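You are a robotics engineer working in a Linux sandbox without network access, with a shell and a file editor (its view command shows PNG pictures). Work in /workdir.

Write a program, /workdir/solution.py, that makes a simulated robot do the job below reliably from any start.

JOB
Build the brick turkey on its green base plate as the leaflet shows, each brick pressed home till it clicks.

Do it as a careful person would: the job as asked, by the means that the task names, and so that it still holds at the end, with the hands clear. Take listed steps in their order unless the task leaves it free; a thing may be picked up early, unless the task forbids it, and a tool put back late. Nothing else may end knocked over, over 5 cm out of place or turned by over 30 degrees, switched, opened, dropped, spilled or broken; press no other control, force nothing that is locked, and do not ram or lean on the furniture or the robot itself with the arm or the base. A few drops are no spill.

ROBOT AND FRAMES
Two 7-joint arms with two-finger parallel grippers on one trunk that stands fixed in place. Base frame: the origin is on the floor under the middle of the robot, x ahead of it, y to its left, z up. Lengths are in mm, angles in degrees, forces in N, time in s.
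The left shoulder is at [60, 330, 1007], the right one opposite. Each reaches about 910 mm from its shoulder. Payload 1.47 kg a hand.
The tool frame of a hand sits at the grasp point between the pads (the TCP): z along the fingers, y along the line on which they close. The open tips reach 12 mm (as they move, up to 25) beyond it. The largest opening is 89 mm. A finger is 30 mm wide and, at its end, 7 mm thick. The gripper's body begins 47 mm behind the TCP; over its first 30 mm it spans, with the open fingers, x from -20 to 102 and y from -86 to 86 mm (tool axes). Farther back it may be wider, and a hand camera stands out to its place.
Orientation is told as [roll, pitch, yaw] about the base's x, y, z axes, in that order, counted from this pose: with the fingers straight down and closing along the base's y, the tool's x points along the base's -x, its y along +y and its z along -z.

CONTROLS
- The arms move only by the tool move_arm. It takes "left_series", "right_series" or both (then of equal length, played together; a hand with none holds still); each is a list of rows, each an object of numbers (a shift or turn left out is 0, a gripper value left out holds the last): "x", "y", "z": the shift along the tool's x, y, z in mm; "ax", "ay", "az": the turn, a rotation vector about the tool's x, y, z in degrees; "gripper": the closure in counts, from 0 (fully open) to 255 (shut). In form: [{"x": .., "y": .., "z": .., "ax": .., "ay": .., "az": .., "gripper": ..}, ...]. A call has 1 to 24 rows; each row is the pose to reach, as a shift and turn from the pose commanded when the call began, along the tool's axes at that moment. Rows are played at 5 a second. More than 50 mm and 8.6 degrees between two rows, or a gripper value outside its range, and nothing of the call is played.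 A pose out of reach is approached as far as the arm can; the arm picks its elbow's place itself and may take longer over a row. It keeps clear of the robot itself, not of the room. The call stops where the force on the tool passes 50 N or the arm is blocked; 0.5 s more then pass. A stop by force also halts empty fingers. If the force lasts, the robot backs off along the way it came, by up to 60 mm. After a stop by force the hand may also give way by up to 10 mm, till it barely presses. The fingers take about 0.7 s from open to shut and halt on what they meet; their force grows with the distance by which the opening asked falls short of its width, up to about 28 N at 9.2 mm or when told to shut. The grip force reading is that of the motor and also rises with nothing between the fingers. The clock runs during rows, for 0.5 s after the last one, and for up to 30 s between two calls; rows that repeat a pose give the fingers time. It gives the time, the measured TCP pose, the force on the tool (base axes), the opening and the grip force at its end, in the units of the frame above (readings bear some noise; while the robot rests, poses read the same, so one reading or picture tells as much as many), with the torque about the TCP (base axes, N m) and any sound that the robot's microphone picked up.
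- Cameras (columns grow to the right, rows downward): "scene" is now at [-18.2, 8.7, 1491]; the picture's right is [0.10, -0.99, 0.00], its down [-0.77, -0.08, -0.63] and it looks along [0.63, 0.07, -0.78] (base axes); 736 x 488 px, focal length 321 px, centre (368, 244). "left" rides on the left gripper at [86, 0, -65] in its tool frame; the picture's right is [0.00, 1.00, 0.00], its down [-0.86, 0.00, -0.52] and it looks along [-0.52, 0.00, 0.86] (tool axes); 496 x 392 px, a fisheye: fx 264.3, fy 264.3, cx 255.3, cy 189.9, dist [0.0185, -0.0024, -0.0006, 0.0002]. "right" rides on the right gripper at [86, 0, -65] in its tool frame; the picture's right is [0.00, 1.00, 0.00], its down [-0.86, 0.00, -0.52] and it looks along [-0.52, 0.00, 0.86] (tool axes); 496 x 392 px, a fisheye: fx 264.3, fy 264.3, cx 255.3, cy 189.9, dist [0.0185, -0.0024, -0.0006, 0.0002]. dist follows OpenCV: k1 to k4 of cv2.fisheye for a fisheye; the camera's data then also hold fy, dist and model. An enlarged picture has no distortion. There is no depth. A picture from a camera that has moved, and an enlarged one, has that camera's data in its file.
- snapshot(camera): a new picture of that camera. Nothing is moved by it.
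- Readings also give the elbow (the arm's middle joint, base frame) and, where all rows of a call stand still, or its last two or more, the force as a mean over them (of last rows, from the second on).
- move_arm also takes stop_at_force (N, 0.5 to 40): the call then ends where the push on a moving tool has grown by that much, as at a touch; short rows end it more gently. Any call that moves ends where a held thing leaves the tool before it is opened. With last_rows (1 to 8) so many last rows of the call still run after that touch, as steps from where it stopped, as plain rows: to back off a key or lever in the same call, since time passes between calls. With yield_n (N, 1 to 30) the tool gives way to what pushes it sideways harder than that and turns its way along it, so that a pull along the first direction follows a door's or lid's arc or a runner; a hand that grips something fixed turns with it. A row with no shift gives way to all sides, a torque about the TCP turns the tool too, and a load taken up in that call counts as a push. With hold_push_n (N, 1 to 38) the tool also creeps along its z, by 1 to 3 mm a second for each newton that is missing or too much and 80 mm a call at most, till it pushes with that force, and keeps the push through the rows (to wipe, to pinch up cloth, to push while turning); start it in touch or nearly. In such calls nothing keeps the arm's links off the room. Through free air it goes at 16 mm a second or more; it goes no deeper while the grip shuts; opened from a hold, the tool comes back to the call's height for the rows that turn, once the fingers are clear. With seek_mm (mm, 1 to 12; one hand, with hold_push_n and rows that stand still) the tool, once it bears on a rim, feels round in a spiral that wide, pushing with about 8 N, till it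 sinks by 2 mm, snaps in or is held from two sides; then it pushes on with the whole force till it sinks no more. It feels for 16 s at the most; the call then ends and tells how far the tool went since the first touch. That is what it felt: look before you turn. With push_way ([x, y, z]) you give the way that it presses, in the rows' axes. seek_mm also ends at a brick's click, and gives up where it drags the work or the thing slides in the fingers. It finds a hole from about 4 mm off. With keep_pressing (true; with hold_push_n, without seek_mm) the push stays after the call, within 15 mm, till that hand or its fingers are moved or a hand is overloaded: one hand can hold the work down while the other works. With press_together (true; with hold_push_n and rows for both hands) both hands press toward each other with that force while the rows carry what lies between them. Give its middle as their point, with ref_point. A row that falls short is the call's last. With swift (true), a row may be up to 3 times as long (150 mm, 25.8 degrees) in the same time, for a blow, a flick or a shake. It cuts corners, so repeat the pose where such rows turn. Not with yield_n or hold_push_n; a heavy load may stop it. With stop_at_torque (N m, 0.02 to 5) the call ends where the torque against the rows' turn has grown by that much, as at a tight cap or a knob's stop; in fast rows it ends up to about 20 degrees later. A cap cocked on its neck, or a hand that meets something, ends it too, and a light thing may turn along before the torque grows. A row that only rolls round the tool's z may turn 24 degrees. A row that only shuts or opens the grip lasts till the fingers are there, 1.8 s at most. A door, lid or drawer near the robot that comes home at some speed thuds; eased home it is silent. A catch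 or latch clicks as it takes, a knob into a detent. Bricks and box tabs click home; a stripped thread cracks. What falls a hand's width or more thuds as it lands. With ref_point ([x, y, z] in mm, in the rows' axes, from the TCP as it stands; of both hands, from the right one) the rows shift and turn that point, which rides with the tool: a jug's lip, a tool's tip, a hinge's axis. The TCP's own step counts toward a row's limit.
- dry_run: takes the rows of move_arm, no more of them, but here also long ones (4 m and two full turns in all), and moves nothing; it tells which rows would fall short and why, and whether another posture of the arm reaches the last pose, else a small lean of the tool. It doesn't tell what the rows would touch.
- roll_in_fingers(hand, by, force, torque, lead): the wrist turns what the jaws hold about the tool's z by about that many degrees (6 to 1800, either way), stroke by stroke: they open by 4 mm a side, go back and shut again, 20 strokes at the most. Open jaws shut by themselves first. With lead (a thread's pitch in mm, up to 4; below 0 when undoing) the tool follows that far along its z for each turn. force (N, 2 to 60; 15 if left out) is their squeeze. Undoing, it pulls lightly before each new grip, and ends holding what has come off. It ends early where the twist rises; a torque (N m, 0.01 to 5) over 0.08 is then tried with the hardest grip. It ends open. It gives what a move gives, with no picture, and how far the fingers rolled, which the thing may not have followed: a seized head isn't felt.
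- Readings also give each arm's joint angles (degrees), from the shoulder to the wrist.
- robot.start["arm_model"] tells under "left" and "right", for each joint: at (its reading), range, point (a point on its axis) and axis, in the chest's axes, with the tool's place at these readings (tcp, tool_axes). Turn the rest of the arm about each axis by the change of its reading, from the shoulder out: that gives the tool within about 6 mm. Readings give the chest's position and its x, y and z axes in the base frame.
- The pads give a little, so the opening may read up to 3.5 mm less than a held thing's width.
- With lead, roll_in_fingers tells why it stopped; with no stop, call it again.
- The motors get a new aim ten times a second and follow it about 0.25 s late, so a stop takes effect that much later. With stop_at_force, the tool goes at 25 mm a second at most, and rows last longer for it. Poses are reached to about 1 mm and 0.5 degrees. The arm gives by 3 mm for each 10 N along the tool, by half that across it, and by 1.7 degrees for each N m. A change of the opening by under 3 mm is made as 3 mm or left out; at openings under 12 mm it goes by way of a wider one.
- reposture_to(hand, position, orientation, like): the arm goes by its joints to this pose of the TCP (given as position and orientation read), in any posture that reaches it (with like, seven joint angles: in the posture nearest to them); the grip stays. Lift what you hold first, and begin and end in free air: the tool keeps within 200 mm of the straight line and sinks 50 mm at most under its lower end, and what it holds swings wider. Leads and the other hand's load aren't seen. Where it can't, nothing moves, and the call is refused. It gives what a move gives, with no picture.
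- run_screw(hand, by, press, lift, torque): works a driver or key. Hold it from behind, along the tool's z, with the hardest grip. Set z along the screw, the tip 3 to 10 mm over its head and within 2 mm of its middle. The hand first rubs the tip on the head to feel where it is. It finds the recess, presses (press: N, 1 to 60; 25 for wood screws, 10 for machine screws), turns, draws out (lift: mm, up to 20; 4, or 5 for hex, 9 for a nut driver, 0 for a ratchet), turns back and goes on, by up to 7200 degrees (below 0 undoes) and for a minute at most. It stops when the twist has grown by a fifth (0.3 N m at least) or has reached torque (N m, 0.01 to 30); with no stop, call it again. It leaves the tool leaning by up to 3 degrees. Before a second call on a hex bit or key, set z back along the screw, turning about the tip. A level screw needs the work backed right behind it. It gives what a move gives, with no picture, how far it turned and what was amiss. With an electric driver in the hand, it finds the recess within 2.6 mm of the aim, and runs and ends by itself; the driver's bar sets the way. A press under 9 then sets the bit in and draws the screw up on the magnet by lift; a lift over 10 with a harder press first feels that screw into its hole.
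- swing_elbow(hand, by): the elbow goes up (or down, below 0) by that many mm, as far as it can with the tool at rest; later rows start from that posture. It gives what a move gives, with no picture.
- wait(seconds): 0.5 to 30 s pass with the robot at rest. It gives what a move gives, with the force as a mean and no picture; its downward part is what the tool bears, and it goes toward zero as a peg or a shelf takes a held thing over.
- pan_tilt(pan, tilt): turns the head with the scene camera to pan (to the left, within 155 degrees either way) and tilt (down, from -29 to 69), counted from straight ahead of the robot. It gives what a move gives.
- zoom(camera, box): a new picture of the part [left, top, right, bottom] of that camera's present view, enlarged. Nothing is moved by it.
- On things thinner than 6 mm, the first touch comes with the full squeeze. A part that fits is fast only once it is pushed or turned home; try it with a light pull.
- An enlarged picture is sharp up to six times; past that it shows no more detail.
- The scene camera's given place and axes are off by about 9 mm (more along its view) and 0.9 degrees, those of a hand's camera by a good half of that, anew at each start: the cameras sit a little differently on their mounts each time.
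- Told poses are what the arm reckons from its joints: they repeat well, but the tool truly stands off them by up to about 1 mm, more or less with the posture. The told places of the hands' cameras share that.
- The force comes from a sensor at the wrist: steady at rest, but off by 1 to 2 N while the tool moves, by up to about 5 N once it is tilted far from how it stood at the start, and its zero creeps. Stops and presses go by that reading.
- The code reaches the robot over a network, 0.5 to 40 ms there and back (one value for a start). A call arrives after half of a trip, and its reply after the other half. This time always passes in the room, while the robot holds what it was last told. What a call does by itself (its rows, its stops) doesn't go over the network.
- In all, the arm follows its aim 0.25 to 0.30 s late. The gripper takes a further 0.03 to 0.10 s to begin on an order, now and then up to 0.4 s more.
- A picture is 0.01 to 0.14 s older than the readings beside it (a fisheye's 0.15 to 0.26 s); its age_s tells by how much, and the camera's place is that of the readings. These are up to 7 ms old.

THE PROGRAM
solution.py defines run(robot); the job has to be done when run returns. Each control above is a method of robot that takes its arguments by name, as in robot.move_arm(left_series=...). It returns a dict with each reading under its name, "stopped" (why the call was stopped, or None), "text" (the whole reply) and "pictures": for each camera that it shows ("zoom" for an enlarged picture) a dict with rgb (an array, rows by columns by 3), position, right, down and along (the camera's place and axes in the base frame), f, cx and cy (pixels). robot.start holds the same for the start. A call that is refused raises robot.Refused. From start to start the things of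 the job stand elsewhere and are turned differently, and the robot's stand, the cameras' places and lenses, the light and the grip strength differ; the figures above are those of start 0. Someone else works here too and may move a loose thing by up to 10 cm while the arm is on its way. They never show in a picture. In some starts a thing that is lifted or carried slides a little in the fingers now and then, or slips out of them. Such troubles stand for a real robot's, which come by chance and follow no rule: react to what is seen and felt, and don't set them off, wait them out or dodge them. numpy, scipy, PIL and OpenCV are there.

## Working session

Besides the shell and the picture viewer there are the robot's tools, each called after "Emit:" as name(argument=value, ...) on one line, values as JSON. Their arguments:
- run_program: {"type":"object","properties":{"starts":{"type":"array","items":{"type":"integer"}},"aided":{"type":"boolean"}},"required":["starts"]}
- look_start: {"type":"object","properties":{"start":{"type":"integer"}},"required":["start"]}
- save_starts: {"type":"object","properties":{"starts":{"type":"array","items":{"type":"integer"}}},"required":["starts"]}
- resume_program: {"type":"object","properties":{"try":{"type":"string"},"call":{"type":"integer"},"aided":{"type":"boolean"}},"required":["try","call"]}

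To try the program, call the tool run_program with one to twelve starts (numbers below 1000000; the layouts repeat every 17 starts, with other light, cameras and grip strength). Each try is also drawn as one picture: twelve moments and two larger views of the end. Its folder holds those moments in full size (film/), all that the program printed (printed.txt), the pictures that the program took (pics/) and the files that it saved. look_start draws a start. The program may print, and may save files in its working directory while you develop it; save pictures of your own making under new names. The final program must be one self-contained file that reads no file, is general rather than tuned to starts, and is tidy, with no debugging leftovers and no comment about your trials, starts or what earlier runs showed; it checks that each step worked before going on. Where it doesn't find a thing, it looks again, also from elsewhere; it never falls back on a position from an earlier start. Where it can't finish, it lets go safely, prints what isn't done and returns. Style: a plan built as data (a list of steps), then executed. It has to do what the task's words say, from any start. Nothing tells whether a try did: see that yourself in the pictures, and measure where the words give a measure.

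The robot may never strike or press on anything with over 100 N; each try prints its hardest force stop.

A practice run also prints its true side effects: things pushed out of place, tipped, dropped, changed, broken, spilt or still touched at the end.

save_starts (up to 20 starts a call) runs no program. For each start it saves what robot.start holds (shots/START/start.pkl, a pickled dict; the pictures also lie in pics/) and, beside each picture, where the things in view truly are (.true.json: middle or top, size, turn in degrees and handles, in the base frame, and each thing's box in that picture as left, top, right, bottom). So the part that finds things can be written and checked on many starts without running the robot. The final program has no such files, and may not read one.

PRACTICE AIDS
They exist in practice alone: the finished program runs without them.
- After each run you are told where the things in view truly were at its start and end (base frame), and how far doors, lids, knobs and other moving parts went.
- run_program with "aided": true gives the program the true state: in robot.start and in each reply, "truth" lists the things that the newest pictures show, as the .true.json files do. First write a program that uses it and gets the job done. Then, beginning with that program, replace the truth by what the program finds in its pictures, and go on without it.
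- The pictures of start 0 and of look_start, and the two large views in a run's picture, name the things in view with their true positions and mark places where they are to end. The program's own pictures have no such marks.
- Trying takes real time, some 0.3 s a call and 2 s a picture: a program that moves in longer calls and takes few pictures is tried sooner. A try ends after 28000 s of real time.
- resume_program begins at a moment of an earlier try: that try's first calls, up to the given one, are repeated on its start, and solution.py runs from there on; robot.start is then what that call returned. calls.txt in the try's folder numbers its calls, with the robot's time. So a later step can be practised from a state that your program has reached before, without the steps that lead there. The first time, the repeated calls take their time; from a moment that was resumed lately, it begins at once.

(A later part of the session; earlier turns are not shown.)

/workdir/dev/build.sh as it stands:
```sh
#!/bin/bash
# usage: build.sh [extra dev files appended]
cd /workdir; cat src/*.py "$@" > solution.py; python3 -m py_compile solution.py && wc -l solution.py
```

Emit:
run_program(starts=[97,98,99,100,101,102,103,104,105,106,107,108])

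```text
start 97: the program ran to its end; ended at 629 s after 400 calls; force stops 0; side effects: none; picture: runs/034_start97/film.png
truly, at the start (base frame, mm): green base plate middle [687.0, -89.0, 753.0], turned -134.0 degrees; orange two-by-four building plate middle [559.0, 177.0, 753.0], turned 89.0 degrees; brown two-by-four brick middle [493.0, -242.0, 757.0], turned -72.0 degrees; brown two-by-four brick middle [684.0, -422.0, 760.0], turned 72.0 degrees; red two-by-three brick middle [681.0, -304.0, 760.0], turned -119.0 degrees; red two-by-three brick middle [697.0, 110.0, 760.0], turned -15.0 degrees; brown two-by-four brick middle [664.0, -221.0, 760.0], turned 10.0 degrees; orange two-by-four brick middle [512.0, -334.0, 760.0], turned 39.0 degrees; orange two-by-four brick middle [624.0, 162.0, 760.0], turned 88.0 degrees; yellow two-by-four brick middle [568.0, 396.0, 752.0], turned 10.0 degrees; yellow two-by-two sloped brick middle [531.0, -10.0, 760.0], turned 88.0 degrees; yellow two-by-two sloped brick middle [777.0, 151.0, 760.0], turned 120.0 degrees; red two-by-two brick middle [790.0, 297.0, 760.0], turned 138.0 degrees; yellow two-by-three building plate middle [555.0, 273.0, 753.0], turned -91.0 degrees; brown two-by-two brick middle [725.0, 56.0, 760.0], turned -71.0 degrees; black round brick middle [623.0, 76.0, 760.0], turned -92.0 degrees
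truly, at the end (base frame, mm): green base plate middle [590.0, -28.0, 753.0], turned -134.0 degrees; orange two-by-four building plate middle [613.0, -50.0, 760.0], turned 46.0 degrees; brown two-by-four brick middle [590.0, -28.0, 785.0], turned -134.0 degrees; brown two-by-four brick middle [590.0, -28.0, 766.0], turned 46.0 degrees; red two-by-three brick middle [550.0, -23.0, 785.0], turned 46.0 degrees; red two-by-three brick middle [583.0, 12.0, 785.0], turned 46.0 degrees; brown two-by-four brick middle [567.0, -6.0, 766.0], turned 46.0 degrees; orange two-by-four brick middle [589.0, 17.0, 805.0], turned 46.0 degrees; orange two-by-four brick middle [544.0, -29.0, 805.0], turned 46.0 degrees; yellow two-by-four brick middle [567.0, -6.0, 824.0], turned 46.0 degrees; yellow two-by-two sloped brick middle [533.0, -40.0, 824.0], turned -134.0 degrees; yellow two-by-two sloped brick middle [600.0, 29.0, 824.0], turned 46.0 degrees; red two-by-two brick middle [590.0, -28.0, 805.0], turned 136.0 degrees; yellow two-by-three building plate middle [596.0, -34.0, 817.0], turned -44.0 degrees; brown two-by-two brick middle [590.0, -28.0, 830.0], turned -44.0 degrees; black round brick middle [590.0, -28.0, 849.0], turned 136.0 degrees
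The turkey is built.

start 98: the program ran to its end; ended at 847 s after 528 calls; force stops 0; side effects: none; picture: runs/034_start98/film.png
truly, at the start (base frame, mm): green base plate middle [659.0, -85.0, 753.0], turned 61.0 degrees; orange two-by-four building plate middle [740.0, 133.0, 753.0], turned -171.0 degrees; brown two-by-four brick middle [526.0, -91.0, 760.0], turned -4.0 degrees; brown two-by-four brick middle [582.0, -438.0, 760.0], turned 84.0 degrees; red two-by-three brick middle [498.0, -323.0, 760.0], turned 111.0 degrees; red two-by-three brick middle [680.0, 213.0, 760.0], turned 119.0 degrees; brown two-by-four brick middle [534.0, -199.0, 760.0], turned -15.0 degrees; orange two-by-four brick middle [668.0, -278.0, 760.0], turned -33.0 degrees; orange two-by-four brick middle [647.0, 130.0, 760.0], turned 144.0 degrees; yellow two-by-four brick middle [722.0, 298.0, 760.0], turned -82.0 degrees; yellow two-by-two sloped brick middle [516.0, 27.0, 760.0], turned 153.0 degrees; yellow two-by-two sloped brick middle [466.0, 160.0, 760.0], turned 45.0 degrees; red two-by-two brick middle [577.0, 238.0, 760.0], turned -36.0 degrees; yellow two-by-three building plate middle [516.0, 350.0, 750.0], turned 52.0 degrees; brown two-by-two brick middle [641.0, 56.0, 760.0], turned 90.0 degrees; black round brick middle [573.0, 76.0, 760.0], turned -92.0 degrees
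truly, at the end (base frame, mm): green base plate middle [580.0, -53.0, 753.0], turned 58.0 degrees; orange two-by-four building plate middle [607.0, -70.0, 760.0], turned -122.0 degrees; brown two-by-four brick middle [553.0, -36.0, 766.0], turned 58.0 degrees; brown two-by-four brick middle [580.0, -53.0, 785.0], turned 58.0 degrees; red two-by-three brick middle [540.0, -56.0, 785.0], turned 58.0 degrees; red two-by-three brick middle [566.0, -16.0, 785.0], turned 58.0 degrees; brown two-by-four brick middle [580.0, -53.0, 766.0], turned -122.0 degrees; orange two-by-four brick middle [570.0, -9.0, 805.0], turned 58.0 degrees; orange two-by-four brick middle [536.0, -63.0, 804.0], turned 58.0 degrees; yellow two-by-four brick middle [553.0, -36.0, 824.0], turned -122.0 degrees; yellow two-by-two sloped brick middle [578.0, 4.0, 824.0], turned 58.0 degrees; yellow two-by-two sloped brick middle [527.0, -77.0, 824.0], turned -122.0 degrees; red two-by-two brick middle [580.0, -53.0, 804.0], turned -32.0 degrees; yellow two-by-three building plate middle [587.0, -57.0, 817.0], turned -32.0 degrees; brown two-by-two brick middle [580.0, -53.0, 830.0], turned 58.0 degrees; black round brick middle [580.0, -53.0, 849.0], turned 148.0 degrees
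step 2 (orange 2x4 plate): the base plate was moved
step 6 (orange 2x4 brick): stopped in row 9 (right hand): the held thing left the tool; the commanded pose is now the measured one
step 6 (orange 2x4 brick): stopped in row 6 (left hand): the held thing left the tool; the commanded pose is now the measured one
A joint was heard to pop, and no click since.
The turkey is built.

start 99: the program ran to its end; ended at 501 s after 326 calls; force stops 0; side effects: none; picture: runs/034_start99/film.png
truly, at the start (base frame, mm): green base plate middle [585.0, 81.0, 753.0], turned -98.0 degrees; orange two-by-four building plate middle [560.0, 339.0, 753.0], turned 77.0 degrees; brown two-by-four brick middle [432.0, 18.0, 760.0], turned -57.0 degrees; brown two-by-four brick middle [464.0, -337.0, 757.0], turned 175.0 degrees; red two-by-three brick middle [592.0, -131.0, 760.0], turned 54.0 degrees; red two-by-three brick middle [661.0, 371.0, 760.0], turned -170.0 degrees; brown two-by-four brick middle [545.0, -46.0, 760.0], turned -81.0 degrees; orange two-by-four brick middle [459.0, -196.0, 760.0], turned 99.0 degrees; orange two-by-four brick middle [507.0, 311.0, 760.0], turned 88.0 degrees; yellow two-by-four brick middle [568.0, 544.0, 752.0], turned -50.0 degrees; yellow two-by-two sloped brick middle [480.0, 242.0, 760.0], turned -174.0 degrees; yellow two-by-two sloped brick middle [582.0, 263.0, 760.0], turned 86.0 degrees; red two-by-two brick middle [425.0, 537.0, 752.0], turned 170.0 degrees; yellow two-by-three building plate middle [492.0, 442.0, 753.0], turned 27.0 degrees; brown two-by-two brick middle [574.0, 204.0, 760.0], turned 90.0 degrees; black round brick middle [506.0, 193.0, 760.0], turned 179.0 degrees
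truly, at the end (base frame, mm): green base plate middle [541.0, 79.0, 753.0], turned -98.0 degrees; orange two-by-four building plate middle [572.0, 75.0, 760.0], turned 82.0 degrees; brown two-by-four brick middle [509.0, 84.0, 766.0], turned -98.0 degrees; brown two-by-four brick middle [541.0, 79.0, 785.0], turned 82.0 degrees; red two-by-three brick middle [506.0, 60.0, 785.0], turned 82.0 degrees; red two-by-three brick middle [513.0, 108.0, 785.0], turned -98.0 degrees; brown two-by-four brick middle [541.0, 79.0, 766.0], turned -98.0 degrees; orange two-by-four brick middle [505.0, 52.0, 804.0], turned 82.0 degrees; orange two-by-four brick middle [514.0, 116.0, 804.0], turned 82.0 degrees; yellow two-by-four brick middle [509.0, 84.0, 824.0], turned -98.0 degrees; yellow two-by-two sloped brick middle [516.0, 132.0, 824.0], turned 82.0 degrees; yellow two-by-two sloped brick middle [502.0, 37.0, 824.0], turned -98.0 degrees; red two-by-two brick middle [541.0, 79.0, 805.0], turned 172.0 degrees; yellow two-by-three building plate middle [549.0, 78.0, 817.0], turned -8.0 degrees; brown two-by-two brick middle [541.0, 79.0, 830.0], turned 82.0 degrees; black round brick middle [542.0, 79.0, 849.0], turned 82.0 degrees
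The turkey is built.

start 100: the program ran to its end; ended at 717 s after 400 calls; force stops 3, the hardest at 54 N; side effects: none; picture: runs/034_start100/film.png
truly, at the start (base frame, mm): green base plate middle [729.0, 89.0, 753.0], turned -20.0 degrees; orange two-by-four building plate middle [607.0, 299.0, 753.0], turned -15.0 degrees; brown two-by-four brick middle [589.0, 8.0, 760.0], turned 151.0 degrees; brown two-by-four brick middle [660.0, -266.0, 760.0], turned -175.0 degrees; red two-by-three brick middle [665.0, -198.0, 760.0], turned 89.0 degrees; red two-by-three brick middle [688.0, 298.0, 760.0], turned 77.0 degrees; brown two-by-four brick middle [701.0, -45.0, 760.0], turned -106.0 degrees; orange two-by-four brick middle [579.0, -180.0, 760.0], turned -84.0 degrees; orange two-by-four brick middle [809.0, 336.0, 760.0], turned 41.0 degrees; yellow two-by-four brick middle [644.0, 411.0, 760.0], turned 159.0 degrees; yellow two-by-two sloped brick middle [562.0, 73.0, 760.0], turned -158.0 degrees; yellow two-by-two sloped brick middle [568.0, 468.0, 760.0], turned -109.0 degrees; red two-by-two brick middle [765.0, 490.0, 756.0], turned -174.0 degrees; yellow two-by-three building plate middle [795.0, 430.0, 753.0], turned 146.0 degrees; brown two-by-two brick middle [741.0, 206.0, 760.0], turned 90.0 degrees; black round brick middle [673.0, 226.0, 760.0], turned -92.0 degrees
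truly, at the end (base frame, mm): green base plate middle [649.0, -162.0, 753.0], turned -73.0 degrees; orange two-by-four building plate middle [680.0, -153.0, 760.0], turned -73.0 degrees; brown two-by-four brick middle [650.0, -162.0, 766.0], turned 107.0 degrees; brown two-by-four brick middle [650.0, -162.0, 785.0], turned 107.0 degrees; red two-by-three brick middle [621.0, -182.0, 817.0], turned 107.0 degrees; red two-by-three brick middle [630.0, -211.0, 781.0], turned -73.0 degrees; brown two-by-four brick middle [619.0, -172.0, 767.0], turned 107.0 degrees; orange two-by-four brick middle [636.0, -230.0, 786.0], turned -73.0 degrees; orange two-by-four brick middle [624.0, -191.0, 836.0], turned -73.0 degrees; yellow two-by-four brick middle [634.0, -225.0, 823.0], turned 107.0 degrees; yellow two-by-two sloped brick middle [764.0, 268.0, 760.0], turned -160.0 degrees; yellow two-by-two sloped brick middle [643.0, -254.0, 786.0], turned -73.0 degrees; red two-by-two brick middle [765.0, 490.0, 756.0], turned -174.0 degrees; yellow two-by-three building plate middle [795.0, 430.0, 753.0], turned 147.0 degrees; brown two-by-two brick middle [643.0, 148.0, 760.0], turned 90.0 degrees; black round brick middle [619.0, 243.0, 760.0], turned -92.0 degrees
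step 7 (yellow sloped brick): no yellow sloped brick can be taken
step 7 (yellow sloped brick): the arm fell short
step 7 (yellow sloped brick): the model isn't where it was
step 7 (yellow sloped brick): stopped in row 11 (right hand): the force on the tool passed its limit at 54 N (the readings are from after the stop); the commanded pose is now the measured one
step 7 (yellow sloped brick): stopped in row 5 (right hand): the force on the tool passed its limit at 50 N (the readings are from after the stop); the commanded pose is now the measured one
step 7 (yellow sloped brick): stopped in row 5 (right hand): the force on the tool passed its limit at 50 N (the readings are from after the stop); the commanded pose is now the measured one
step 7 (yellow sloped brick): the fingers didn't meet the model
step 7 (yellow sloped brick): the base plate isn't in view
Not done: step 7 (yellow sloped brick), step 7 (yellow sloped brick), step 8 (red 2x2 brick), step 9 (yellow 2x3 plate), step 10 (brown 2x2 brick), step 11 (black round brick)

start 101: the program ran to its end; ended at 605 s after 388 calls; force stops 0; side effects: none; picture: runs/034_start101/film.png
truly, at the start (base frame, mm): green base plate middle [636.0, 110.0, 753.0], turned -24.0 degrees; orange two-by-four building plate middle [502.0, 387.0, 753.0], turned 156.0 degrees; brown two-by-four brick middle [509.0, -42.0, 760.0], turned -93.0 degrees; brown two-by-four brick middle [665.0, -196.0, 760.0], turned -110.0 degrees; red two-by-three brick middle [648.0, -90.0, 760.0], turned 135.0 degrees; red two-by-three brick middle [666.0, 385.0, 760.0], turned 9.0 degrees; brown two-by-four brick middle [576.0, -11.0, 760.0], turned 32.0 degrees; orange two-by-four brick middle [498.0, -282.0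, 760.0], turned 42.0 degrees; orange two-by-four brick middle [743.0, 313.0, 760.0], turned -32.0 degrees; yellow two-by-four brick middle [519.0, 586.0, 752.0], turned 159.0 degrees; yellow two-by-two sloped brick middle [490.0, 65.0, 760.0], turned -145.0 degrees; yellow two-by-two sloped brick middle [648.0, 308.0, 760.0], turned 91.0 degrees; red two-by-two brick middle [643.0, 588.0, 752.0], turned -106.0 degrees; yellow two-by-three building plate middle [489.0, 481.0, 753.0], turned 103.0 degrees; brown two-by-two brick middle [647.0, 239.0, 760.0], turned 89.0 degrees; black round brick middle [579.0, 261.0, 760.0], turned -93.0 degrees
truly, at the end (base frame, mm): green base plate middle [561.0, 65.0, 753.0], turned -24.0 degrees; orange two-by-four building plate middle [574.0, 95.0, 760.0], turned 156.0 degrees; brown two-by-four brick middle [561.0, 65.0, 766.0], turned -24.0 degrees; brown two-by-four brick middle [561.0, 65.0, 785.0], turned -24.0 degrees; red two-by-three brick middle [526.0, 46.0, 785.0], turned 156.0 degrees; red two-by-three brick middle [570.0, 26.0, 785.0], turned -24.0 degrees; brown two-by-four brick middle [548.0, 36.0, 766.0], turned -24.0 degrees; orange two-by-four brick middle [577.0, 23.0, 805.0], turned 156.0 degrees; orange two-by-four brick middle [519.0, 49.0, 804.0], turned -24.0 degrees; yellow two-by-four brick middle [548.0, 36.0, 824.0], turned 156.0 degrees; yellow two-by-two sloped brick middle [504.0, 56.0, 824.0], turned 156.0 degrees; yellow two-by-two sloped brick middle [592.0, 16.0, 824.0], turned -24.0 degrees; red two-by-two brick middle [561.0, 65.0, 805.0], turned -114.0 degrees; yellow two-by-three building plate middle [565.0, 73.0, 817.0], turned 66.0 degrees; brown two-by-two brick middle [561.0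, 65.0, 830.0], turned -114.0 degrees; black round brick middle [561.0, 65.0, 849.0], turned -114.0 degrees
step 10 (brown 2x2 brick): the brown 2x2 brick isn't where it was
The turkey is built.

start 102: the program ran to its end; ended at 676 s after 432 calls; force stops 0; side effects: none; picture: runs/034_start102/film.png
truly, at the start (base frame, mm): green base plate middle [669.0, 33.0, 753.0], turned -61.0 degrees; orange two-by-four building plate middle [463.0, 248.0, 753.0], turned 171.0 degrees; brown two-by-four brick middle [479.0, 48.0, 760.0], turned -170.0 degrees; brown two-by-four brick middle [654.0, -365.0, 760.0], turned 112.0 degrees; red two-by-three brick middle [670.0, -214.0, 760.0], turned 42.0 degrees; red two-by-three brick middle [702.0, 209.0, 760.0], turned -106.0 degrees; brown two-by-four brick middle [547.0, -69.0, 760.0], turned -49.0 degrees; orange two-by-four brick middle [495.0, -211.0, 760.0], turned -11.0 degrees; orange two-by-four brick middle [583.0, 275.0, 760.0], turned 108.0 degrees; yellow two-by-four brick middle [480.0, 435.0, 758.0], turned -30.0 degrees; yellow two-by-two sloped brick middle [458.0, -26.0, 760.0], turned 26.0 degrees; yellow two-by-two sloped brick middle [743.0, 275.0, 760.0], turned -7.0 degrees; red two-by-two brick middle [589.0, 468.0, 752.0], turned -26.0 degrees; yellow two-by-three building plate middle [720.0, 438.0, 751.0], turned -59.0 degrees; brown two-by-two brick middle [623.0, 172.0, 760.0], turned -18.0 degrees; black round brick middle [573.0, 176.0, 760.0], turned -92.0 degrees
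truly, at the end (base frame, mm): green base plate middle [583.0, 13.0, 753.0], turned -63.0 degrees; orange two-by-four building plate middle [611.0, 27.0, 760.0], turned 117.0 degrees; brown two-by-four brick middle [583.0, 13.0, 785.0], turned 117.0 degrees; brown two-by-four brick middle [554.0, -2.0, 766.0], turned 117.0 degrees; red two-by-three brick middle [565.0, -23.0, 785.0], turned 117.0 degrees; red two-by-three brick middle [543.0, 20.0, 785.0], turned -63.0 degrees; brown two-by-four brick middle [583.0, 13.0, 766.0], turned -63.0 degrees; orange two-by-four brick middle [569.0, -30.0, 805.0], turned -63.0 degrees; orange two-by-four brick middle [540.0, 27.0, 804.0], turned 117.0 degrees; yellow two-by-four brick middle [554.0, -2.0, 824.0], turned -63.0 degrees; yellow two-by-two sloped brick middle [532.0, 41.0, 824.0], turned 117.0 degrees; yellow two-by-two sloped brick middle [576.0, -44.0, 824.0], turned -63.0 degrees; red two-by-two brick middle [583.0, 13.0, 805.0], turned -63.0 degrees; yellow two-by-three building plate middle [590.0, 16.0, 817.0], turned 27.0 degrees; brown two-by-two brick middle [583.0, 13.0, 830.0], turned 27.0 degrees; black round brick middle [583.0, 13.0, 849.0], turned -63.0 degrees
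A joint was heard to pop, and no click since.
The turkey is built.

start 103: the program ran to its end; ended at 732 s after 454 calls; force stops 0; side effects: none; picture: runs/034_start103/film.png
truly, at the start (base frame, mm): green base plate middle [721.0, 75.0, 753.0], turned 104.0 degrees; orange two-by-four building plate middle [559.0, 377.0, 753.0], turned 89.0 degrees; brown two-by-four brick middle [498.0, 129.0, 759.0], turned 137.0 degrees; brown two-by-four brick middle [615.0, -291.0, 757.0], turned 117.0 degrees; red two-by-three brick middle [577.0, -131.0, 760.0], turned 106.0 degrees; red two-by-three brick middle [710.0, 404.0, 760.0], turned -168.0 degrees; brown two-by-four brick middle [625.0, -25.0, 760.0], turned 93.0 degrees; orange two-by-four brick middle [707.0, -108.0, 760.0], turned 145.0 degrees; orange two-by-four brick middle [624.0, 362.0, 760.0], turned 88.0 degrees; yellow two-by-four brick middle [748.0, 488.0, 760.0], turned -3.0 degrees; yellow two-by-two sloped brick middle [494.0, 245.0, 756.0], turned -1.0 degrees; yellow two-by-two sloped brick middle [783.0, 308.0, 760.0], turned -118.0 degrees; red two-by-two brick middle [692.0, 575.0, 752.0], turned -82.0 degrees; yellow two-by-three building plate middle [539.0, 513.0, 753.0], turned -136.0 degrees; brown two-by-two brick middle [691.0, 256.0, 760.0], turned 90.0 degrees; black round brick middle [641.0, 264.0, 760.0], turned 42.0 degrees
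truly, at the end (base frame, mm): green base plate middle [607.0, 5.0, 753.0], turned 98.0 degrees; orange two-by-four building plate middle [639.0, 10.0, 760.0], turned 98.0 degrees; brown two-by-four brick middle [607.0, 5.0, 766.0], turned 98.0 degrees; brown two-by-four brick middle [607.0, 5.0, 785.0], turned 98.0 degrees; red two-by-three brick middle [579.0, -23.0, 785.0], turned 98.0 degrees; red two-by-three brick middle [572.0, 24.0, 785.0], turned -82.0 degrees; brown two-by-four brick middle [575.0, 0.0, 766.0], turned 98.0 degrees; orange two-by-four brick middle [580.0, -31.0, 805.0], turned 98.0 degrees; orange two-by-four brick middle [571.0, 32.0, 804.0], turned 98.0 degrees; yellow two-by-four brick middle [575.0, 0.0, 824.0], turned -82.0 degrees; yellow two-by-two sloped brick middle [582.0, -47.0, 824.0], turned -82.0 degrees; yellow two-by-two sloped brick middle [568.0, 48.0, 824.0], turned 99.0 degrees; red two-by-two brick middle [607.0, 5.0, 805.0], turned -82.0 degrees; yellow two-by-three building plate middle [615.0, 6.0, 817.0], turned -172.0 degrees; brown two-by-two brick middle [607.0, 5.0, 830.0], turned 98.0 degrees; black round brick middle [607.0, 5.0, 849.0], turned 8.0 degrees
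step 4 (red 2x3 brick): stopped in row 13 (left hand): the held thing left the tool; the commanded pose is now the measured one
step 4 (red 2x3 brick): stopped in row 7 (left hand): the held thing left the tool; the commanded pose is now the measured one
step 7 (yellow sloped brick): stopped in row 20 (left hand): the held thing left the tool; the commanded pose is now the measured one
step 8 (red 2x2 brick): stopped in row 18 (left hand): the held thing left the tool; the commanded pose is now the measured one
The turkey is built.

start 104: the program ran to its end; ended at 528 s after 336 calls; force stops 0; side effects: none; picture: runs/034_start104/film.png
truly, at the start (base frame, mm): green base plate middle [634.0, -4.0, 753.0], turned 148.0 degrees; orange two-by-four building plate middle [459.0, 227.0, 753.0], turned 89.0 degrees; brown two-by-four brick middle [413.0, -189.0, 760.0], turned 99.0 degrees; brown two-by-four brick middle [608.0, -395.0, 760.0], turned 94.0 degrees; red two-by-three brick middle [550.0, -253.0, 760.0], turned 80.0 degrees; red two-by-three brick middle [609.0, 263.0, 760.0], turned 94.0 degrees; brown two-by-four brick middle [584.0, -145.0, 760.0], turned 65.0 degrees; orange two-by-four brick middle [623.0, -299.0, 760.0], turned -159.0 degrees; orange two-by-four brick middle [540.0, 199.0, 760.0], turned -81.0 degrees; yellow two-by-four brick middle [444.0, 451.0, 752.0], turned 32.0 degrees; yellow two-by-two sloped brick middle [410.0, 80.0, 760.0], turned 32.0 degrees; yellow two-by-two sloped brick middle [649.0, 195.0, 760.0], turned -134.0 degrees; red two-by-two brick middle [520.0, 312.0, 760.0], turned -158.0 degrees; yellow two-by-three building plate middle [664.0, 338.0, 753.0], turned -30.0 degrees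; brown two-by-two brick middle [591.0, 106.0, 760.0], turned 90.0 degrees; black round brick middle [515.0, 95.0, 760.0], turned 148.0 degrees
truly, at the end (base frame, mm): green base plate middle [583.0, -1.0, 753.0], turned 148.0 degrees; orange two-by-four building plate middle [600.0, 26.0, 760.0], turned 148.0 degrees; brown two-by-four brick middle [566.0, -28.0, 766.0], turned 148.0 degrees; brown two-by-four brick middle [583.0, -1.0, 766.0], turned 148.0 degrees; red two-by-three brick middle [587.0, -41.0, 785.0], turned 148.0 degrees; red two-by-three brick middle [546.0, -15.0, 785.0], turned 148.0 degrees; brown two-by-four brick middle [583.0, -1.0, 785.0], turned 148.0 degrees; orange two-by-four brick middle [539.0, -11.0, 804.0], turned -32.0 degrees; orange two-by-four brick middle [593.0, -45.0, 805.0], turned 148.0 degrees; yellow two-by-four brick middle [566.0, -28.0, 824.0], turned -32.0 degrees; yellow two-by-two sloped brick middle [607.0, -54.0, 824.0], turned -32.0 degrees; yellow two-by-two sloped brick middle [526.0, -2.0, 824.0], turned 148.0 degrees; red two-by-two brick middle [583.0, -1.0, 804.0], turned -122.0 degrees; yellow two-by-three building plate middle [588.0, 6.0, 817.0], turned 58.0 degrees; brown two-by-two brick middle [584.0, -1.0, 830.0], turned 58.0 degrees; black round brick middle [584.0, -1.0, 849.0], turned 148.0 degrees
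The turkey is built.

start 105: the program ran to its end; ended at 571 s after 356 calls; force stops 0; side effects: none; picture: runs/034_start105/film.png
truly, at the start (base frame, mm): green base plate middle [599.0, -30.0, 753.0], turned -133.0 degrees; orange two-by-four building plate middle [439.0, 244.0, 753.0], turned -105.0 degrees; brown two-by-four brick middle [415.0, -65.0, 760.0], turned 108.0 degrees; brown two-by-four brick middle [564.0, -363.0, 760.0], turned 23.0 degrees; red two-by-three brick middle [599.0, -207.0, 760.0], turned 165.0 degrees; red two-by-three brick middle [610.0, 178.0, 760.0], turned -58.0 degrees; brown two-by-four brick middle [560.0, -145.0, 760.0], turned -172.0 degrees; orange two-by-four brick middle [632.0, -287.0, 760.0], turned -166.0 degrees; orange two-by-four brick middle [410.0, 330.0, 760.0], turned -164.0 degrees; yellow two-by-four brick middle [542.0, 329.0, 760.0], turned -58.0 degrees; yellow two-by-two sloped brick middle [414.0, 38.0, 760.0], turned -5.0 degrees; yellow two-by-two sloped brick middle [655.0, 252.0, 760.0], turned 40.0 degrees; red two-by-two brick middle [616.0, 357.0, 760.0], turned -103.0 degrees; yellow two-by-three building plate middle [465.0, 420.0, 745.0], turned 84.0 degrees; brown two-by-two brick middle [614.0, 114.0, 760.0], turned 119.0 degrees; black round brick middle [523.0, 99.0, 760.0], turned 143.0 degrees
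truly, at the end (base frame, mm): green base plate middle [598.0, -31.0, 753.0], turned -133.0 degrees; orange two-by-four building plate middle [622.0, -53.0, 760.0], turned -133.0 degrees; brown two-by-four brick middle [575.0, -9.0, 766.0], turned 47.0 degrees; brown two-by-four brick middle [598.0, -31.0, 785.0], turned 47.0 degrees; red two-by-three brick middle [591.0, 9.0, 785.0], turned -133.0 degrees; red two-by-three brick middle [558.0, -26.0, 785.0], turned -133.0 degrees; brown two-by-four brick middle [598.0, -31.0, 766.0], turned -133.0 degrees; orange two-by-four brick middle [553.0, -32.0, 804.0], turned -133.0 degrees; orange two-by-four brick middle [597.0, 15.0, 804.0], turned -133.0 degrees; yellow two-by-four brick middle [575.0, -8.0, 824.0], turned -133.0 degrees; yellow two-by-two sloped brick middle [608.0, 26.0, 824.0], turned 47.0 degrees; yellow two-by-two sloped brick middle [542.0, -43.0, 824.0], turned -133.0 degrees; red two-by-two brick middle [598.0, -31.0, 804.0], turned -133.0 degrees; yellow two-by-three building plate middle [604.0, -36.0, 817.0], turned -43.0 degrees; brown two-by-two brick middle [599.0, -31.0, 830.0], turned 47.0 degrees; black round brick middle [599.0, -31.0, 849.0], turned 47.0 degrees
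step 7 (yellow sloped brick): stopped in row 15 (left hand): the held thing left the tool; the commanded pose is now the measured one
The turkey is built.

start 106: the program ran to its end; ended at 673 s after 432 calls; force stops 0; side effects: none; picture: runs/034_start106/film.png
truly, at the start (base frame, mm): green base plate middle [629.0, -100.0, 753.0], turned 149.0 degrees; orange two-by-four building plate middle [759.0, 131.0, 753.0], turned -7.0 degrees; brown two-by-four brick middle [536.0, -239.0, 760.0], turned 23.0 degrees; brown two-by-four brick middle [588.0, -409.0, 760.0], turned -138.0 degrees; red two-by-three brick middle [515.0, -350.0, 760.0], turned 58.0 degrees; red two-by-three brick middle [726.0, 200.0, 760.0], turned 67.0 degrees; brown two-by-four brick middle [699.0, -224.0, 760.0], turned 167.0 degrees; orange two-by-four brick middle [724.0, -317.0, 760.0], turned 143.0 degrees; orange two-by-four brick middle [624.0, 162.0, 760.0], turned 88.0 degrees; yellow two-by-four brick middle [566.0, 380.0, 752.0], turned 175.0 degrees; yellow two-by-two sloped brick middle [535.0, 39.0, 760.0], turned 119.0 degrees; yellow two-by-two sloped brick middle [525.0, 118.0, 760.0], turned -141.0 degrees; red two-by-two brick middle [671.0, 284.0, 760.0], turned 69.0 degrees; yellow two-by-three building plate middle [526.0, 295.0, 753.0], turned 148.0 degrees; brown two-by-two brick middle [691.0, 56.0, 760.0], turned 90.0 degrees; black round brick middle [596.0, 45.0, 760.0], turned 63.0 degrees
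truly, at the end (base frame, mm): green base plate middle [571.0, -50.0, 753.0], turned 144.0 degrees; orange two-by-four building plate middle [590.0, -24.0, 760.0], turned -36.0 degrees; brown two-by-four brick middle [553.0, -76.0, 766.0], turned -36.0 degrees; brown two-by-four brick middle [571.0, -50.0, 785.0], turned -36.0 degrees; red two-by-three brick middle [572.0, -90.0, 785.0], turned 144.0 degrees; red two-by-three brick middle [533.0, -62.0, 785.0], turned 144.0 degrees; brown two-by-four brick middle [571.0, -50.0, 766.0], turned 144.0 degrees; orange two-by-four brick middle [579.0, -95.0, 804.0], turned 144.0 degrees; orange two-by-four brick middle [527.0, -57.0, 805.0], turned 144.0 degrees; yellow two-by-four brick middle [553.0, -76.0, 824.0], turned 144.0 degrees; yellow two-by-two sloped brick middle [592.0, -104.0, 824.0], turned -36.0 degrees; yellow two-by-two sloped brick middle [514.0, -48.0, 824.0], turned 144.0 degrees; red two-by-two brick middle [572.0, -50.0, 805.0], turned 144.0 degrees; yellow two-by-three building plate middle [576.0, -44.0, 817.0], turned -126.0 degrees; brown two-by-two brick middle [572.0, -50.0, 830.0], turned 144.0 degrees; black round brick middle [572.0, -50.0, 849.0], turned 54.0 degrees
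step 2 (orange 2x4 plate): the base plate was moved
The turkey is built.

start 107: the program ran to its end; ended at 566 s after 366 calls; force stops 0; side effects: none; picture: runs/034_start107/film.png
truly, at the start (base frame, mm): green base plate middle [516.0, -42.0, 753.0], turned -172.0 degrees; orange two-by-four building plate middle [626.0, 266.0, 753.0], turned 42.0 degrees; brown two-by-four brick middle [360.0, -195.0, 760.0], turned 29.0 degrees; brown two-by-four brick middle [417.0, -423.0, 760.0], turned -22.0 degrees; red two-by-three brick middle [499.0, -272.0, 760.0], turned -113.0 degrees; red two-by-three brick middle [362.0, 163.0, 760.0], turned 101.0 degrees; brown two-by-four brick middle [482.0, -150.0, 760.0], turned 110.0 degrees; orange two-by-four brick middle [375.0, -285.0, 760.0], turned -106.0 degrees; orange two-by-four brick middle [457.0, 208.0, 760.0], turned 88.0 degrees; yellow two-by-four brick middle [394.0, 350.0, 760.0], turned 89.0 degrees; yellow two-by-two sloped brick middle [346.0, 14.0, 760.0], turned 124.0 degrees; yellow two-by-two sloped brick middle [626.0, 160.0, 760.0], turned -81.0 degrees; red two-by-two brick middle [532.0, 352.0, 760.0], turned 10.0 degrees; yellow two-by-three building plate middle [522.0, 448.0, 745.0], turned -146.0 degrees; brown two-by-two brick middle [484.0, 98.0, 760.0], turned 90.0 degrees; black round brick middle [433.0, 81.0, 760.0], turned -75.0 degrees
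truly, at the end (base frame, mm): green base plate middle [509.0, -38.0, 753.0], turned -172.0 degrees; orange two-by-four building plate middle [514.0, -69.0, 760.0], turned 8.0 degrees; brown two-by-four brick middle [505.0, -6.0, 766.0], turned 8.0 degrees; brown two-by-four brick middle [509.0, -38.0, 785.0], turned 8.0 degrees; red two-by-three brick middle [529.0, -3.0, 785.0], turned -172.0 degrees; red two-by-three brick middle [481.0, -9.0, 785.0], turned 8.0 degrees; brown two-by-four brick middle [509.0, -38.0, 766.0], turned -172.0 degrees; orange two-by-four brick middle [473.0, -10.0, 805.0], turned 8.0 degrees; orange two-by-four brick middle [537.0, -2.0, 804.0], turned 8.0 degrees; yellow two-by-four brick middle [505.0, -6.0, 824.0], turned 8.0 degrees; yellow two-by-two sloped brick middle [553.0, 1.0, 824.0], turned 8.0 degrees; yellow two-by-two sloped brick middle [458.0, -12.0, 824.0], turned -172.0 degrees; red two-by-two brick middle [509.0, -38.0, 805.0], turned 8.0 degrees; yellow two-by-three building plate middle [511.0, -46.0, 817.0], turned 98.0 degrees; brown two-by-two brick middle [510.0, -38.0, 830.0], turned 8.0 degrees; black round brick middle [510.0, -38.0, 849.0], turned 8.0 degrees
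step 3 (brown 2x4 brick): the brown 2x4 brick isn't where it was
The turkey is built.

start 108: the program ran to its end; ended at 550 s after 380 calls; force stops 0; side effects: none; picture: runs/034_start108/film.png
truly, at the start (base frame, mm): green base plate middle [457.0, -39.0, 753.0], turned -98.0 degrees; orange two-by-four building plate middle [408.0, 155.0, 753.0], turned -94.0 degrees; brown two-by-four brick middle [386.0, -211.0, 760.0], turned -6.0 degrees; brown two-by-four brick middle [438.0, -427.0, 760.0], turned 10.0 degrees; red two-by-three brick middle [524.0, -317.0, 760.0], turned 28.0 degrees; red two-by-three brick middle [513.0, 151.0, 760.0], turned 41.0 degrees; brown two-by-four brick middle [494.0, -197.0, 760.0], turned 126.0 degrees; orange two-by-four brick middle [379.0, -315.0, 760.0], turned -103.0 degrees; orange two-by-four brick middle [590.0, 113.0, 760.0], turned 148.0 degrees; yellow two-by-four brick middle [566.0, 293.0, 760.0], turned 36.0 degrees; yellow two-by-two sloped brick middle [413.0, 88.0, 760.0], turned 85.0 degrees; yellow two-by-two sloped brick middle [630.0, 195.0, 760.0], turned 32.0 degrees; red two-by-two brick middle [516.0, 367.0, 752.0], turned -96.0 degrees; yellow two-by-three building plate middle [485.0, 282.0, 753.0], turned -41.0 degrees; brown two-by-two brick middle [572.0, 48.0, 760.0], turned 16.0 degrees; black round brick middle [482.0, 66.0, 760.0], turned -94.0 degrees
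truly, at the end (base frame, mm): green base plate middle [417.0, -80.0, 753.0], turned -97.0 degrees; orange two-by-four building plate middle [449.0, -84.0, 760.0], turned -97.0 degrees; brown two-by-four brick middle [417.0, -80.0, 766.0], turned 83.0 degrees; brown two-by-four brick middle [417.0, -80.0, 785.0], turned 83.0 degrees; red two-by-three brick middle [388.0, -52.0, 785.0], turned 83.0 degrees; red two-by-three brick middle [382.0, -100.0, 785.0], turned -97.0 degrees; brown two-by-four brick middle [385.0, -76.0, 766.0], turned 83.0 degrees; orange two-by-four brick middle [381.0, -108.0, 805.0], turned -97.0 degrees; orange two-by-four brick middle [389.0, -45.0, 805.0], turned -97.0 degrees; yellow two-by-four brick middle [385.0, -76.0, 824.0], turned 83.0 degrees; yellow two-by-two sloped brick middle [391.0, -29.0, 824.0], turned 83.0 degrees; yellow two-by-two sloped brick middle [379.0, -124.0, 824.0], turned -97.0 degrees; red two-by-two brick middle [417.0, -80.0, 804.0], turned -97.0 degrees; yellow two-by-three building plate middle [425.0, -81.0, 817.0], turned -7.0 degrees; brown two-by-two brick middle [417.0, -80.0, 830.0], turned -7.0 degrees; black round brick middle [417.0, -81.0, 849.0], turned -97.0 degrees
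step 2 (orange 2x4 plate): the base plate was moved
The turkey is built.
```

View /workdir/runs/034_start100/film.png

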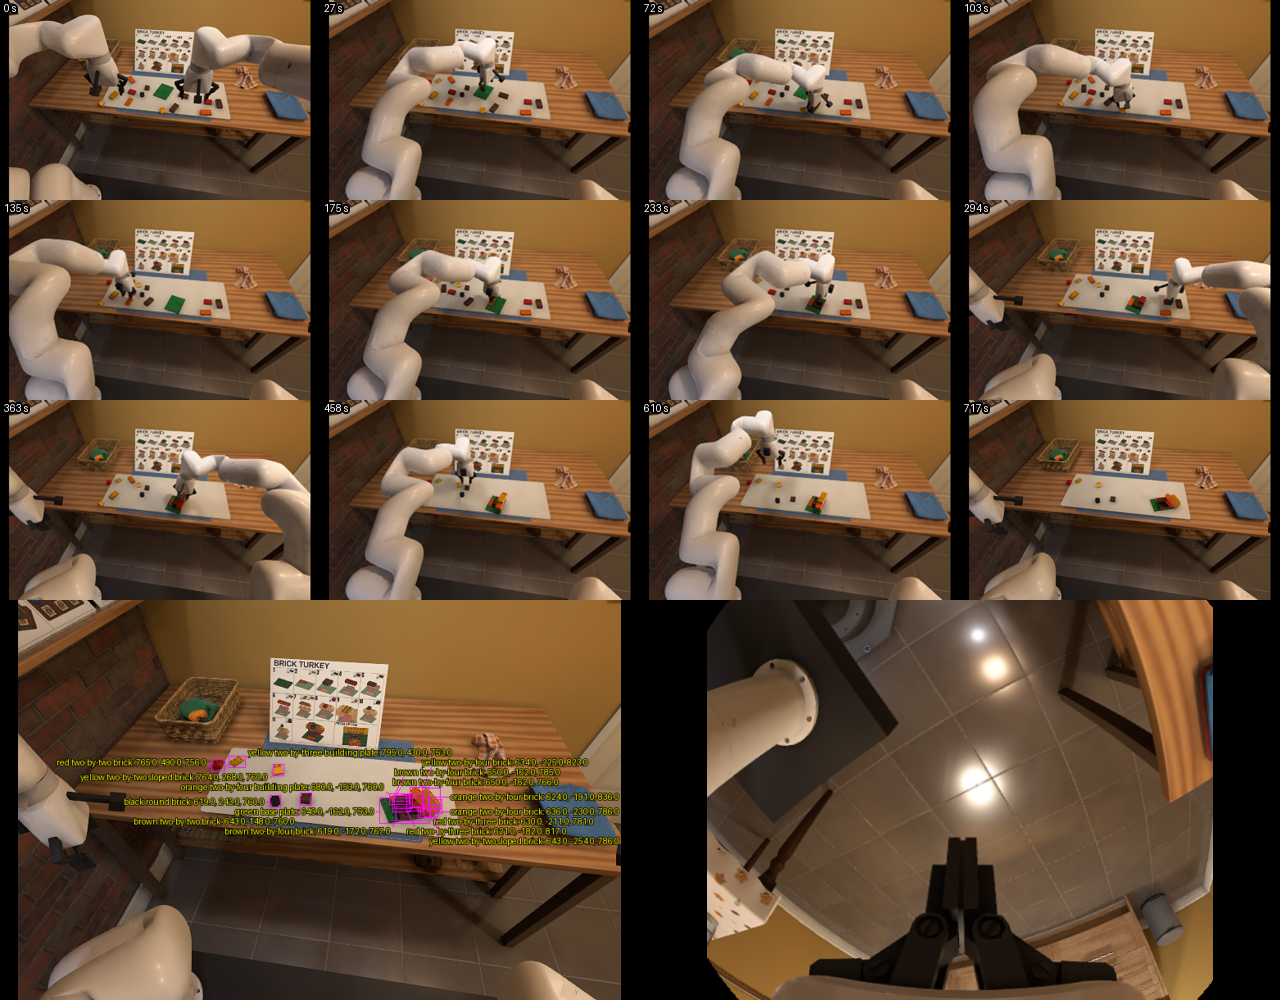

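```bash
cd /workdir; ls runs/034_start100 runs/034_start100/pics | head -20; head -5 runs/034_start100/calls.txt | cut -c1-300; dev/build.sh dev/x_log.py
```

```text
runs/034_start100:
calls.txt
film
film.png
pics
printed.txt
solution.py

runs/034_start100/pics:
000_left.json
000_left.png
000_right.json
000_right.png
000_scene.json
000_scene.png
010_zoom.json
010_zoom.png
011_zoom.json
011_zoom.png
012_zoom.json
1 0.8 s move_arm
2 1.5 s move_arm
3 5.0 s move_arm
4 6.6 s reposture_to
5 11.1 s move_arm
1790 solution.py
```

Emit:
run_program(starts=[98,100,102])

```text
start 98: the program ran to its end; ended at 627 s after 401 calls; force stops 0; side effects: none; picture: runs/035_start98/film.png
truly, at the start (base frame, mm): green base plate middle [659.0, -85.0, 753.0], turned 61.0 degrees; orange two-by-four building plate middle [740.0, 133.0, 753.0], turned -171.0 degrees; brown two-by-four brick middle [526.0, -91.0, 760.0], turned -4.0 degrees; brown two-by-four brick middle [582.0, -438.0, 760.0], turned 84.0 degrees; red two-by-three brick middle [498.0, -323.0, 760.0], turned 111.0 degrees; red two-by-three brick middle [680.0, 213.0, 760.0], turned 119.0 degrees; brown two-by-four brick middle [534.0, -199.0, 760.0], turned -15.0 degrees; orange two-by-four brick middle [668.0, -278.0, 760.0], turned -33.0 degrees; orange two-by-four brick middle [647.0, 130.0, 760.0], turned 144.0 degrees; yellow two-by-four brick middle [722.0, 298.0, 760.0], turned -82.0 degrees; yellow two-by-two sloped brick middle [516.0, 27.0, 760.0], turned 153.0 degrees; yellow two-by-two sloped brick middle [466.0, 160.0, 760.0], turned 45.0 degrees; red two-by-two brick middle [577.0, 238.0, 760.0], turned -36.0 degrees; yellow two-by-three building plate middle [516.0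, 350.0, 750.0], turned 52.0 degrees; brown two-by-two brick middle [641.0, 56.0, 760.0], turned 90.0 degrees; black round brick middle [573.0, 76.0, 760.0], turned -92.0 degrees
truly, at the end (base frame, mm): green base plate middle [562.0, -53.0, 753.0], turned 61.0 degrees; orange two-by-four building plate middle [590.0, -68.0, 760.0], turned -119.0 degrees; brown two-by-four brick middle [534.0, -37.0, 766.0], turned 61.0 degrees; brown two-by-four brick middle [562.0, -53.0, 785.0], turned 61.0 degrees; red two-by-three brick middle [522.0, -58.0, 785.0], turned 61.0 degrees; red two-by-three brick middle [546.0, -16.0, 785.0], turned 61.0 degrees; brown two-by-four brick middle [562.0, -53.0, 766.0], turned -119.0 degrees; orange two-by-four brick middle [519.0, -65.0, 805.0], turned 61.0 degrees; orange two-by-four brick middle [550.0, -9.0, 804.0], turned 61.0 degrees; yellow two-by-four brick middle [534.0, -37.0, 824.0], turned -119.0 degrees; yellow two-by-two sloped brick middle [558.0, 5.0, 824.0], turned 61.0 degrees; yellow two-by-two sloped brick middle [511.0, -79.0, 824.0], turned -119.0 degrees; red two-by-two brick middle [562.0, -53.0, 804.0], turned -29.0 degrees; yellow two-by-three building plate middle [569.0, -57.0, 817.0], turned -29.0 degrees; brown two-by-two brick middle [562.0, -53.0, 830.0], turned 61.0 degrees; black round brick middle [562.0, -53.0, 849.0], turned 151.0 degrees
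The turkey is built.

start 100: the program ran to its end; ended at 835 s after 509 calls; force stops 0; side effects: none; picture: runs/035_start100/film.png
truly, at the start (base frame, mm): green base plate middle [729.0, 89.0, 753.0], turned -20.0 degrees; orange two-by-four building plate middle [607.0, 299.0, 753.0], turned -15.0 degrees; brown two-by-four brick middle [589.0, 8.0, 760.0], turned 151.0 degrees; brown two-by-four brick middle [660.0, -266.0, 760.0], turned -175.0 degrees; red two-by-three brick middle [665.0, -198.0, 760.0], turned 89.0 degrees; red two-by-three brick middle [688.0, 298.0, 760.0], turned 77.0 degrees; brown two-by-four brick middle [701.0, -45.0, 760.0], turned -106.0 degrees; orange two-by-four brick middle [579.0, -180.0, 760.0], turned -84.0 degrees; orange two-by-four brick middle [809.0, 336.0, 760.0], turned 41.0 degrees; yellow two-by-four brick middle [644.0, 411.0, 760.0], turned 159.0 degrees; yellow two-by-two sloped brick middle [562.0, 73.0, 760.0], turned -158.0 degrees; yellow two-by-two sloped brick middle [568.0, 468.0, 760.0], turned -109.0 degrees; red two-by-two brick middle [765.0, 490.0, 756.0], turned -174.0 degrees; yellow two-by-three building plate middle [795.0, 430.0, 753.0], turned 146.0 degrees; brown two-by-two brick middle [741.0, 206.0, 760.0], turned 90.0 degrees; black round brick middle [673.0, 226.0, 760.0], turned -92.0 degrees
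truly, at the end (base frame, mm): green base plate middle [623.0, 9.0, 753.0], turned -3.0 degrees; orange two-by-four building plate middle [625.0, 41.0, 760.0], turned -3.0 degrees; brown two-by-four brick middle [623.0, 9.0, 766.0], turned 177.0 degrees; brown two-by-four brick middle [623.0, 9.0, 785.0], turned 177.0 degrees; red two-by-three brick middle [598.0, -21.0, 785.0], turned -3.0 degrees; red two-by-three brick middle [646.0, -24.0, 785.0], turned -3.0 degrees; brown two-by-four brick middle [622.0, -23.0, 766.0], turned 177.0 degrees; orange two-by-four brick middle [654.0, -24.0, 805.0], turned 177.0 degrees; orange two-by-four brick middle [590.0, -21.0, 804.0], turned -3.0 degrees; yellow two-by-four brick middle [622.0, -23.0, 824.0], turned 177.0 degrees; yellow two-by-two sloped brick middle [574.0, -20.0, 824.0], turned 177.0 degrees; yellow two-by-two sloped brick middle [669.0, -25.0, 824.0], turned -3.0 degrees; red two-by-two brick middle [624.0, 9.0, 805.0], turned -93.0 degrees; yellow two-by-three building plate middle [624.0, 17.0, 817.0], turned 87.0 degrees; brown two-by-two brick middle [624.0, 9.0, 830.0], turned 87.0 degrees; black round brick middle [624.0, 9.0, 849.0], turned -93.0 degrees
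A joint was heard to pop, and no click since.
The turkey is built.

start 102: the program ran to its end; ended at 601 s after 389 calls; force stops 0; side effects: none; picture: runs/035_start102/film.png
truly, at the start (base frame, mm): green base plate middle [669.0, 33.0, 753.0], turned -61.0 degrees; orange two-by-four building plate middle [463.0, 248.0, 753.0], turned 171.0 degrees; brown two-by-four brick middle [479.0, 48.0, 760.0], turned -170.0 degrees; brown two-by-four brick middle [654.0, -365.0, 760.0], turned 112.0 degrees; red two-by-three brick middle [670.0, -214.0, 760.0], turned 42.0 degrees; red two-by-three brick middle [702.0, 209.0, 760.0], turned -106.0 degrees; brown two-by-four brick middle [547.0, -69.0, 760.0], turned -49.0 degrees; orange two-by-four brick middle [495.0, -211.0, 760.0], turned -11.0 degrees; orange two-by-four brick middle [583.0, 275.0, 760.0], turned 108.0 degrees; yellow two-by-four brick middle [480.0, 435.0, 758.0], turned -30.0 degrees; yellow two-by-two sloped brick middle [458.0, -26.0, 760.0], turned 26.0 degrees; yellow two-by-two sloped brick middle [743.0, 275.0, 760.0], turned -7.0 degrees; red two-by-two brick middle [589.0, 468.0, 752.0], turned -26.0 degrees; yellow two-by-three building plate middle [720.0, 438.0, 751.0], turned -59.0 degrees; brown two-by-two brick middle [623.0, 172.0, 760.0], turned -18.0 degrees; black round brick middle [573.0, 176.0, 760.0], turned -92.0 degrees
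truly, at the end (base frame, mm): green base plate middle [594.0, 20.0, 753.0], turned -61.0 degrees; orange two-by-four building plate middle [622.0, 36.0, 760.0], turned 119.0 degrees; brown two-by-four brick middle [594.0, 20.0, 785.0], turned 119.0 degrees; brown two-by-four brick middle [566.0, 5.0, 766.0], turned 119.0 degrees; red two-by-three brick middle [578.0, -16.0, 785.0], turned 119.0 degrees; red two-by-three brick middle [554.0, 26.0, 785.0], turned -61.0 degrees; brown two-by-four brick middle [594.0, 20.0, 766.0], turned -61.0 degrees; orange two-by-four brick middle [582.0, -23.0, 804.0], turned -61.0 degrees; orange two-by-four brick middle [550.0, 33.0, 805.0], turned 119.0 degrees; yellow two-by-four brick middle [566.0, 5.0, 824.0], turned -61.0 degrees; yellow two-by-two sloped brick middle [543.0, 46.0, 824.0], turned 119.0 degrees; yellow two-by-two sloped brick middle [590.0, -37.0, 824.0], turned -61.0 degrees; red two-by-two brick middle [594.0, 20.0, 805.0], turned -61.0 degrees; yellow two-by-three building plate middle [601.0, 24.0, 817.0], turned 29.0 degrees; brown two-by-two brick middle [594.0, 20.0, 830.0], turned 29.0 degrees; black round brick middle [594.0, 20.0, 849.0], turned -61.0 degrees
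The turkey is built.
```

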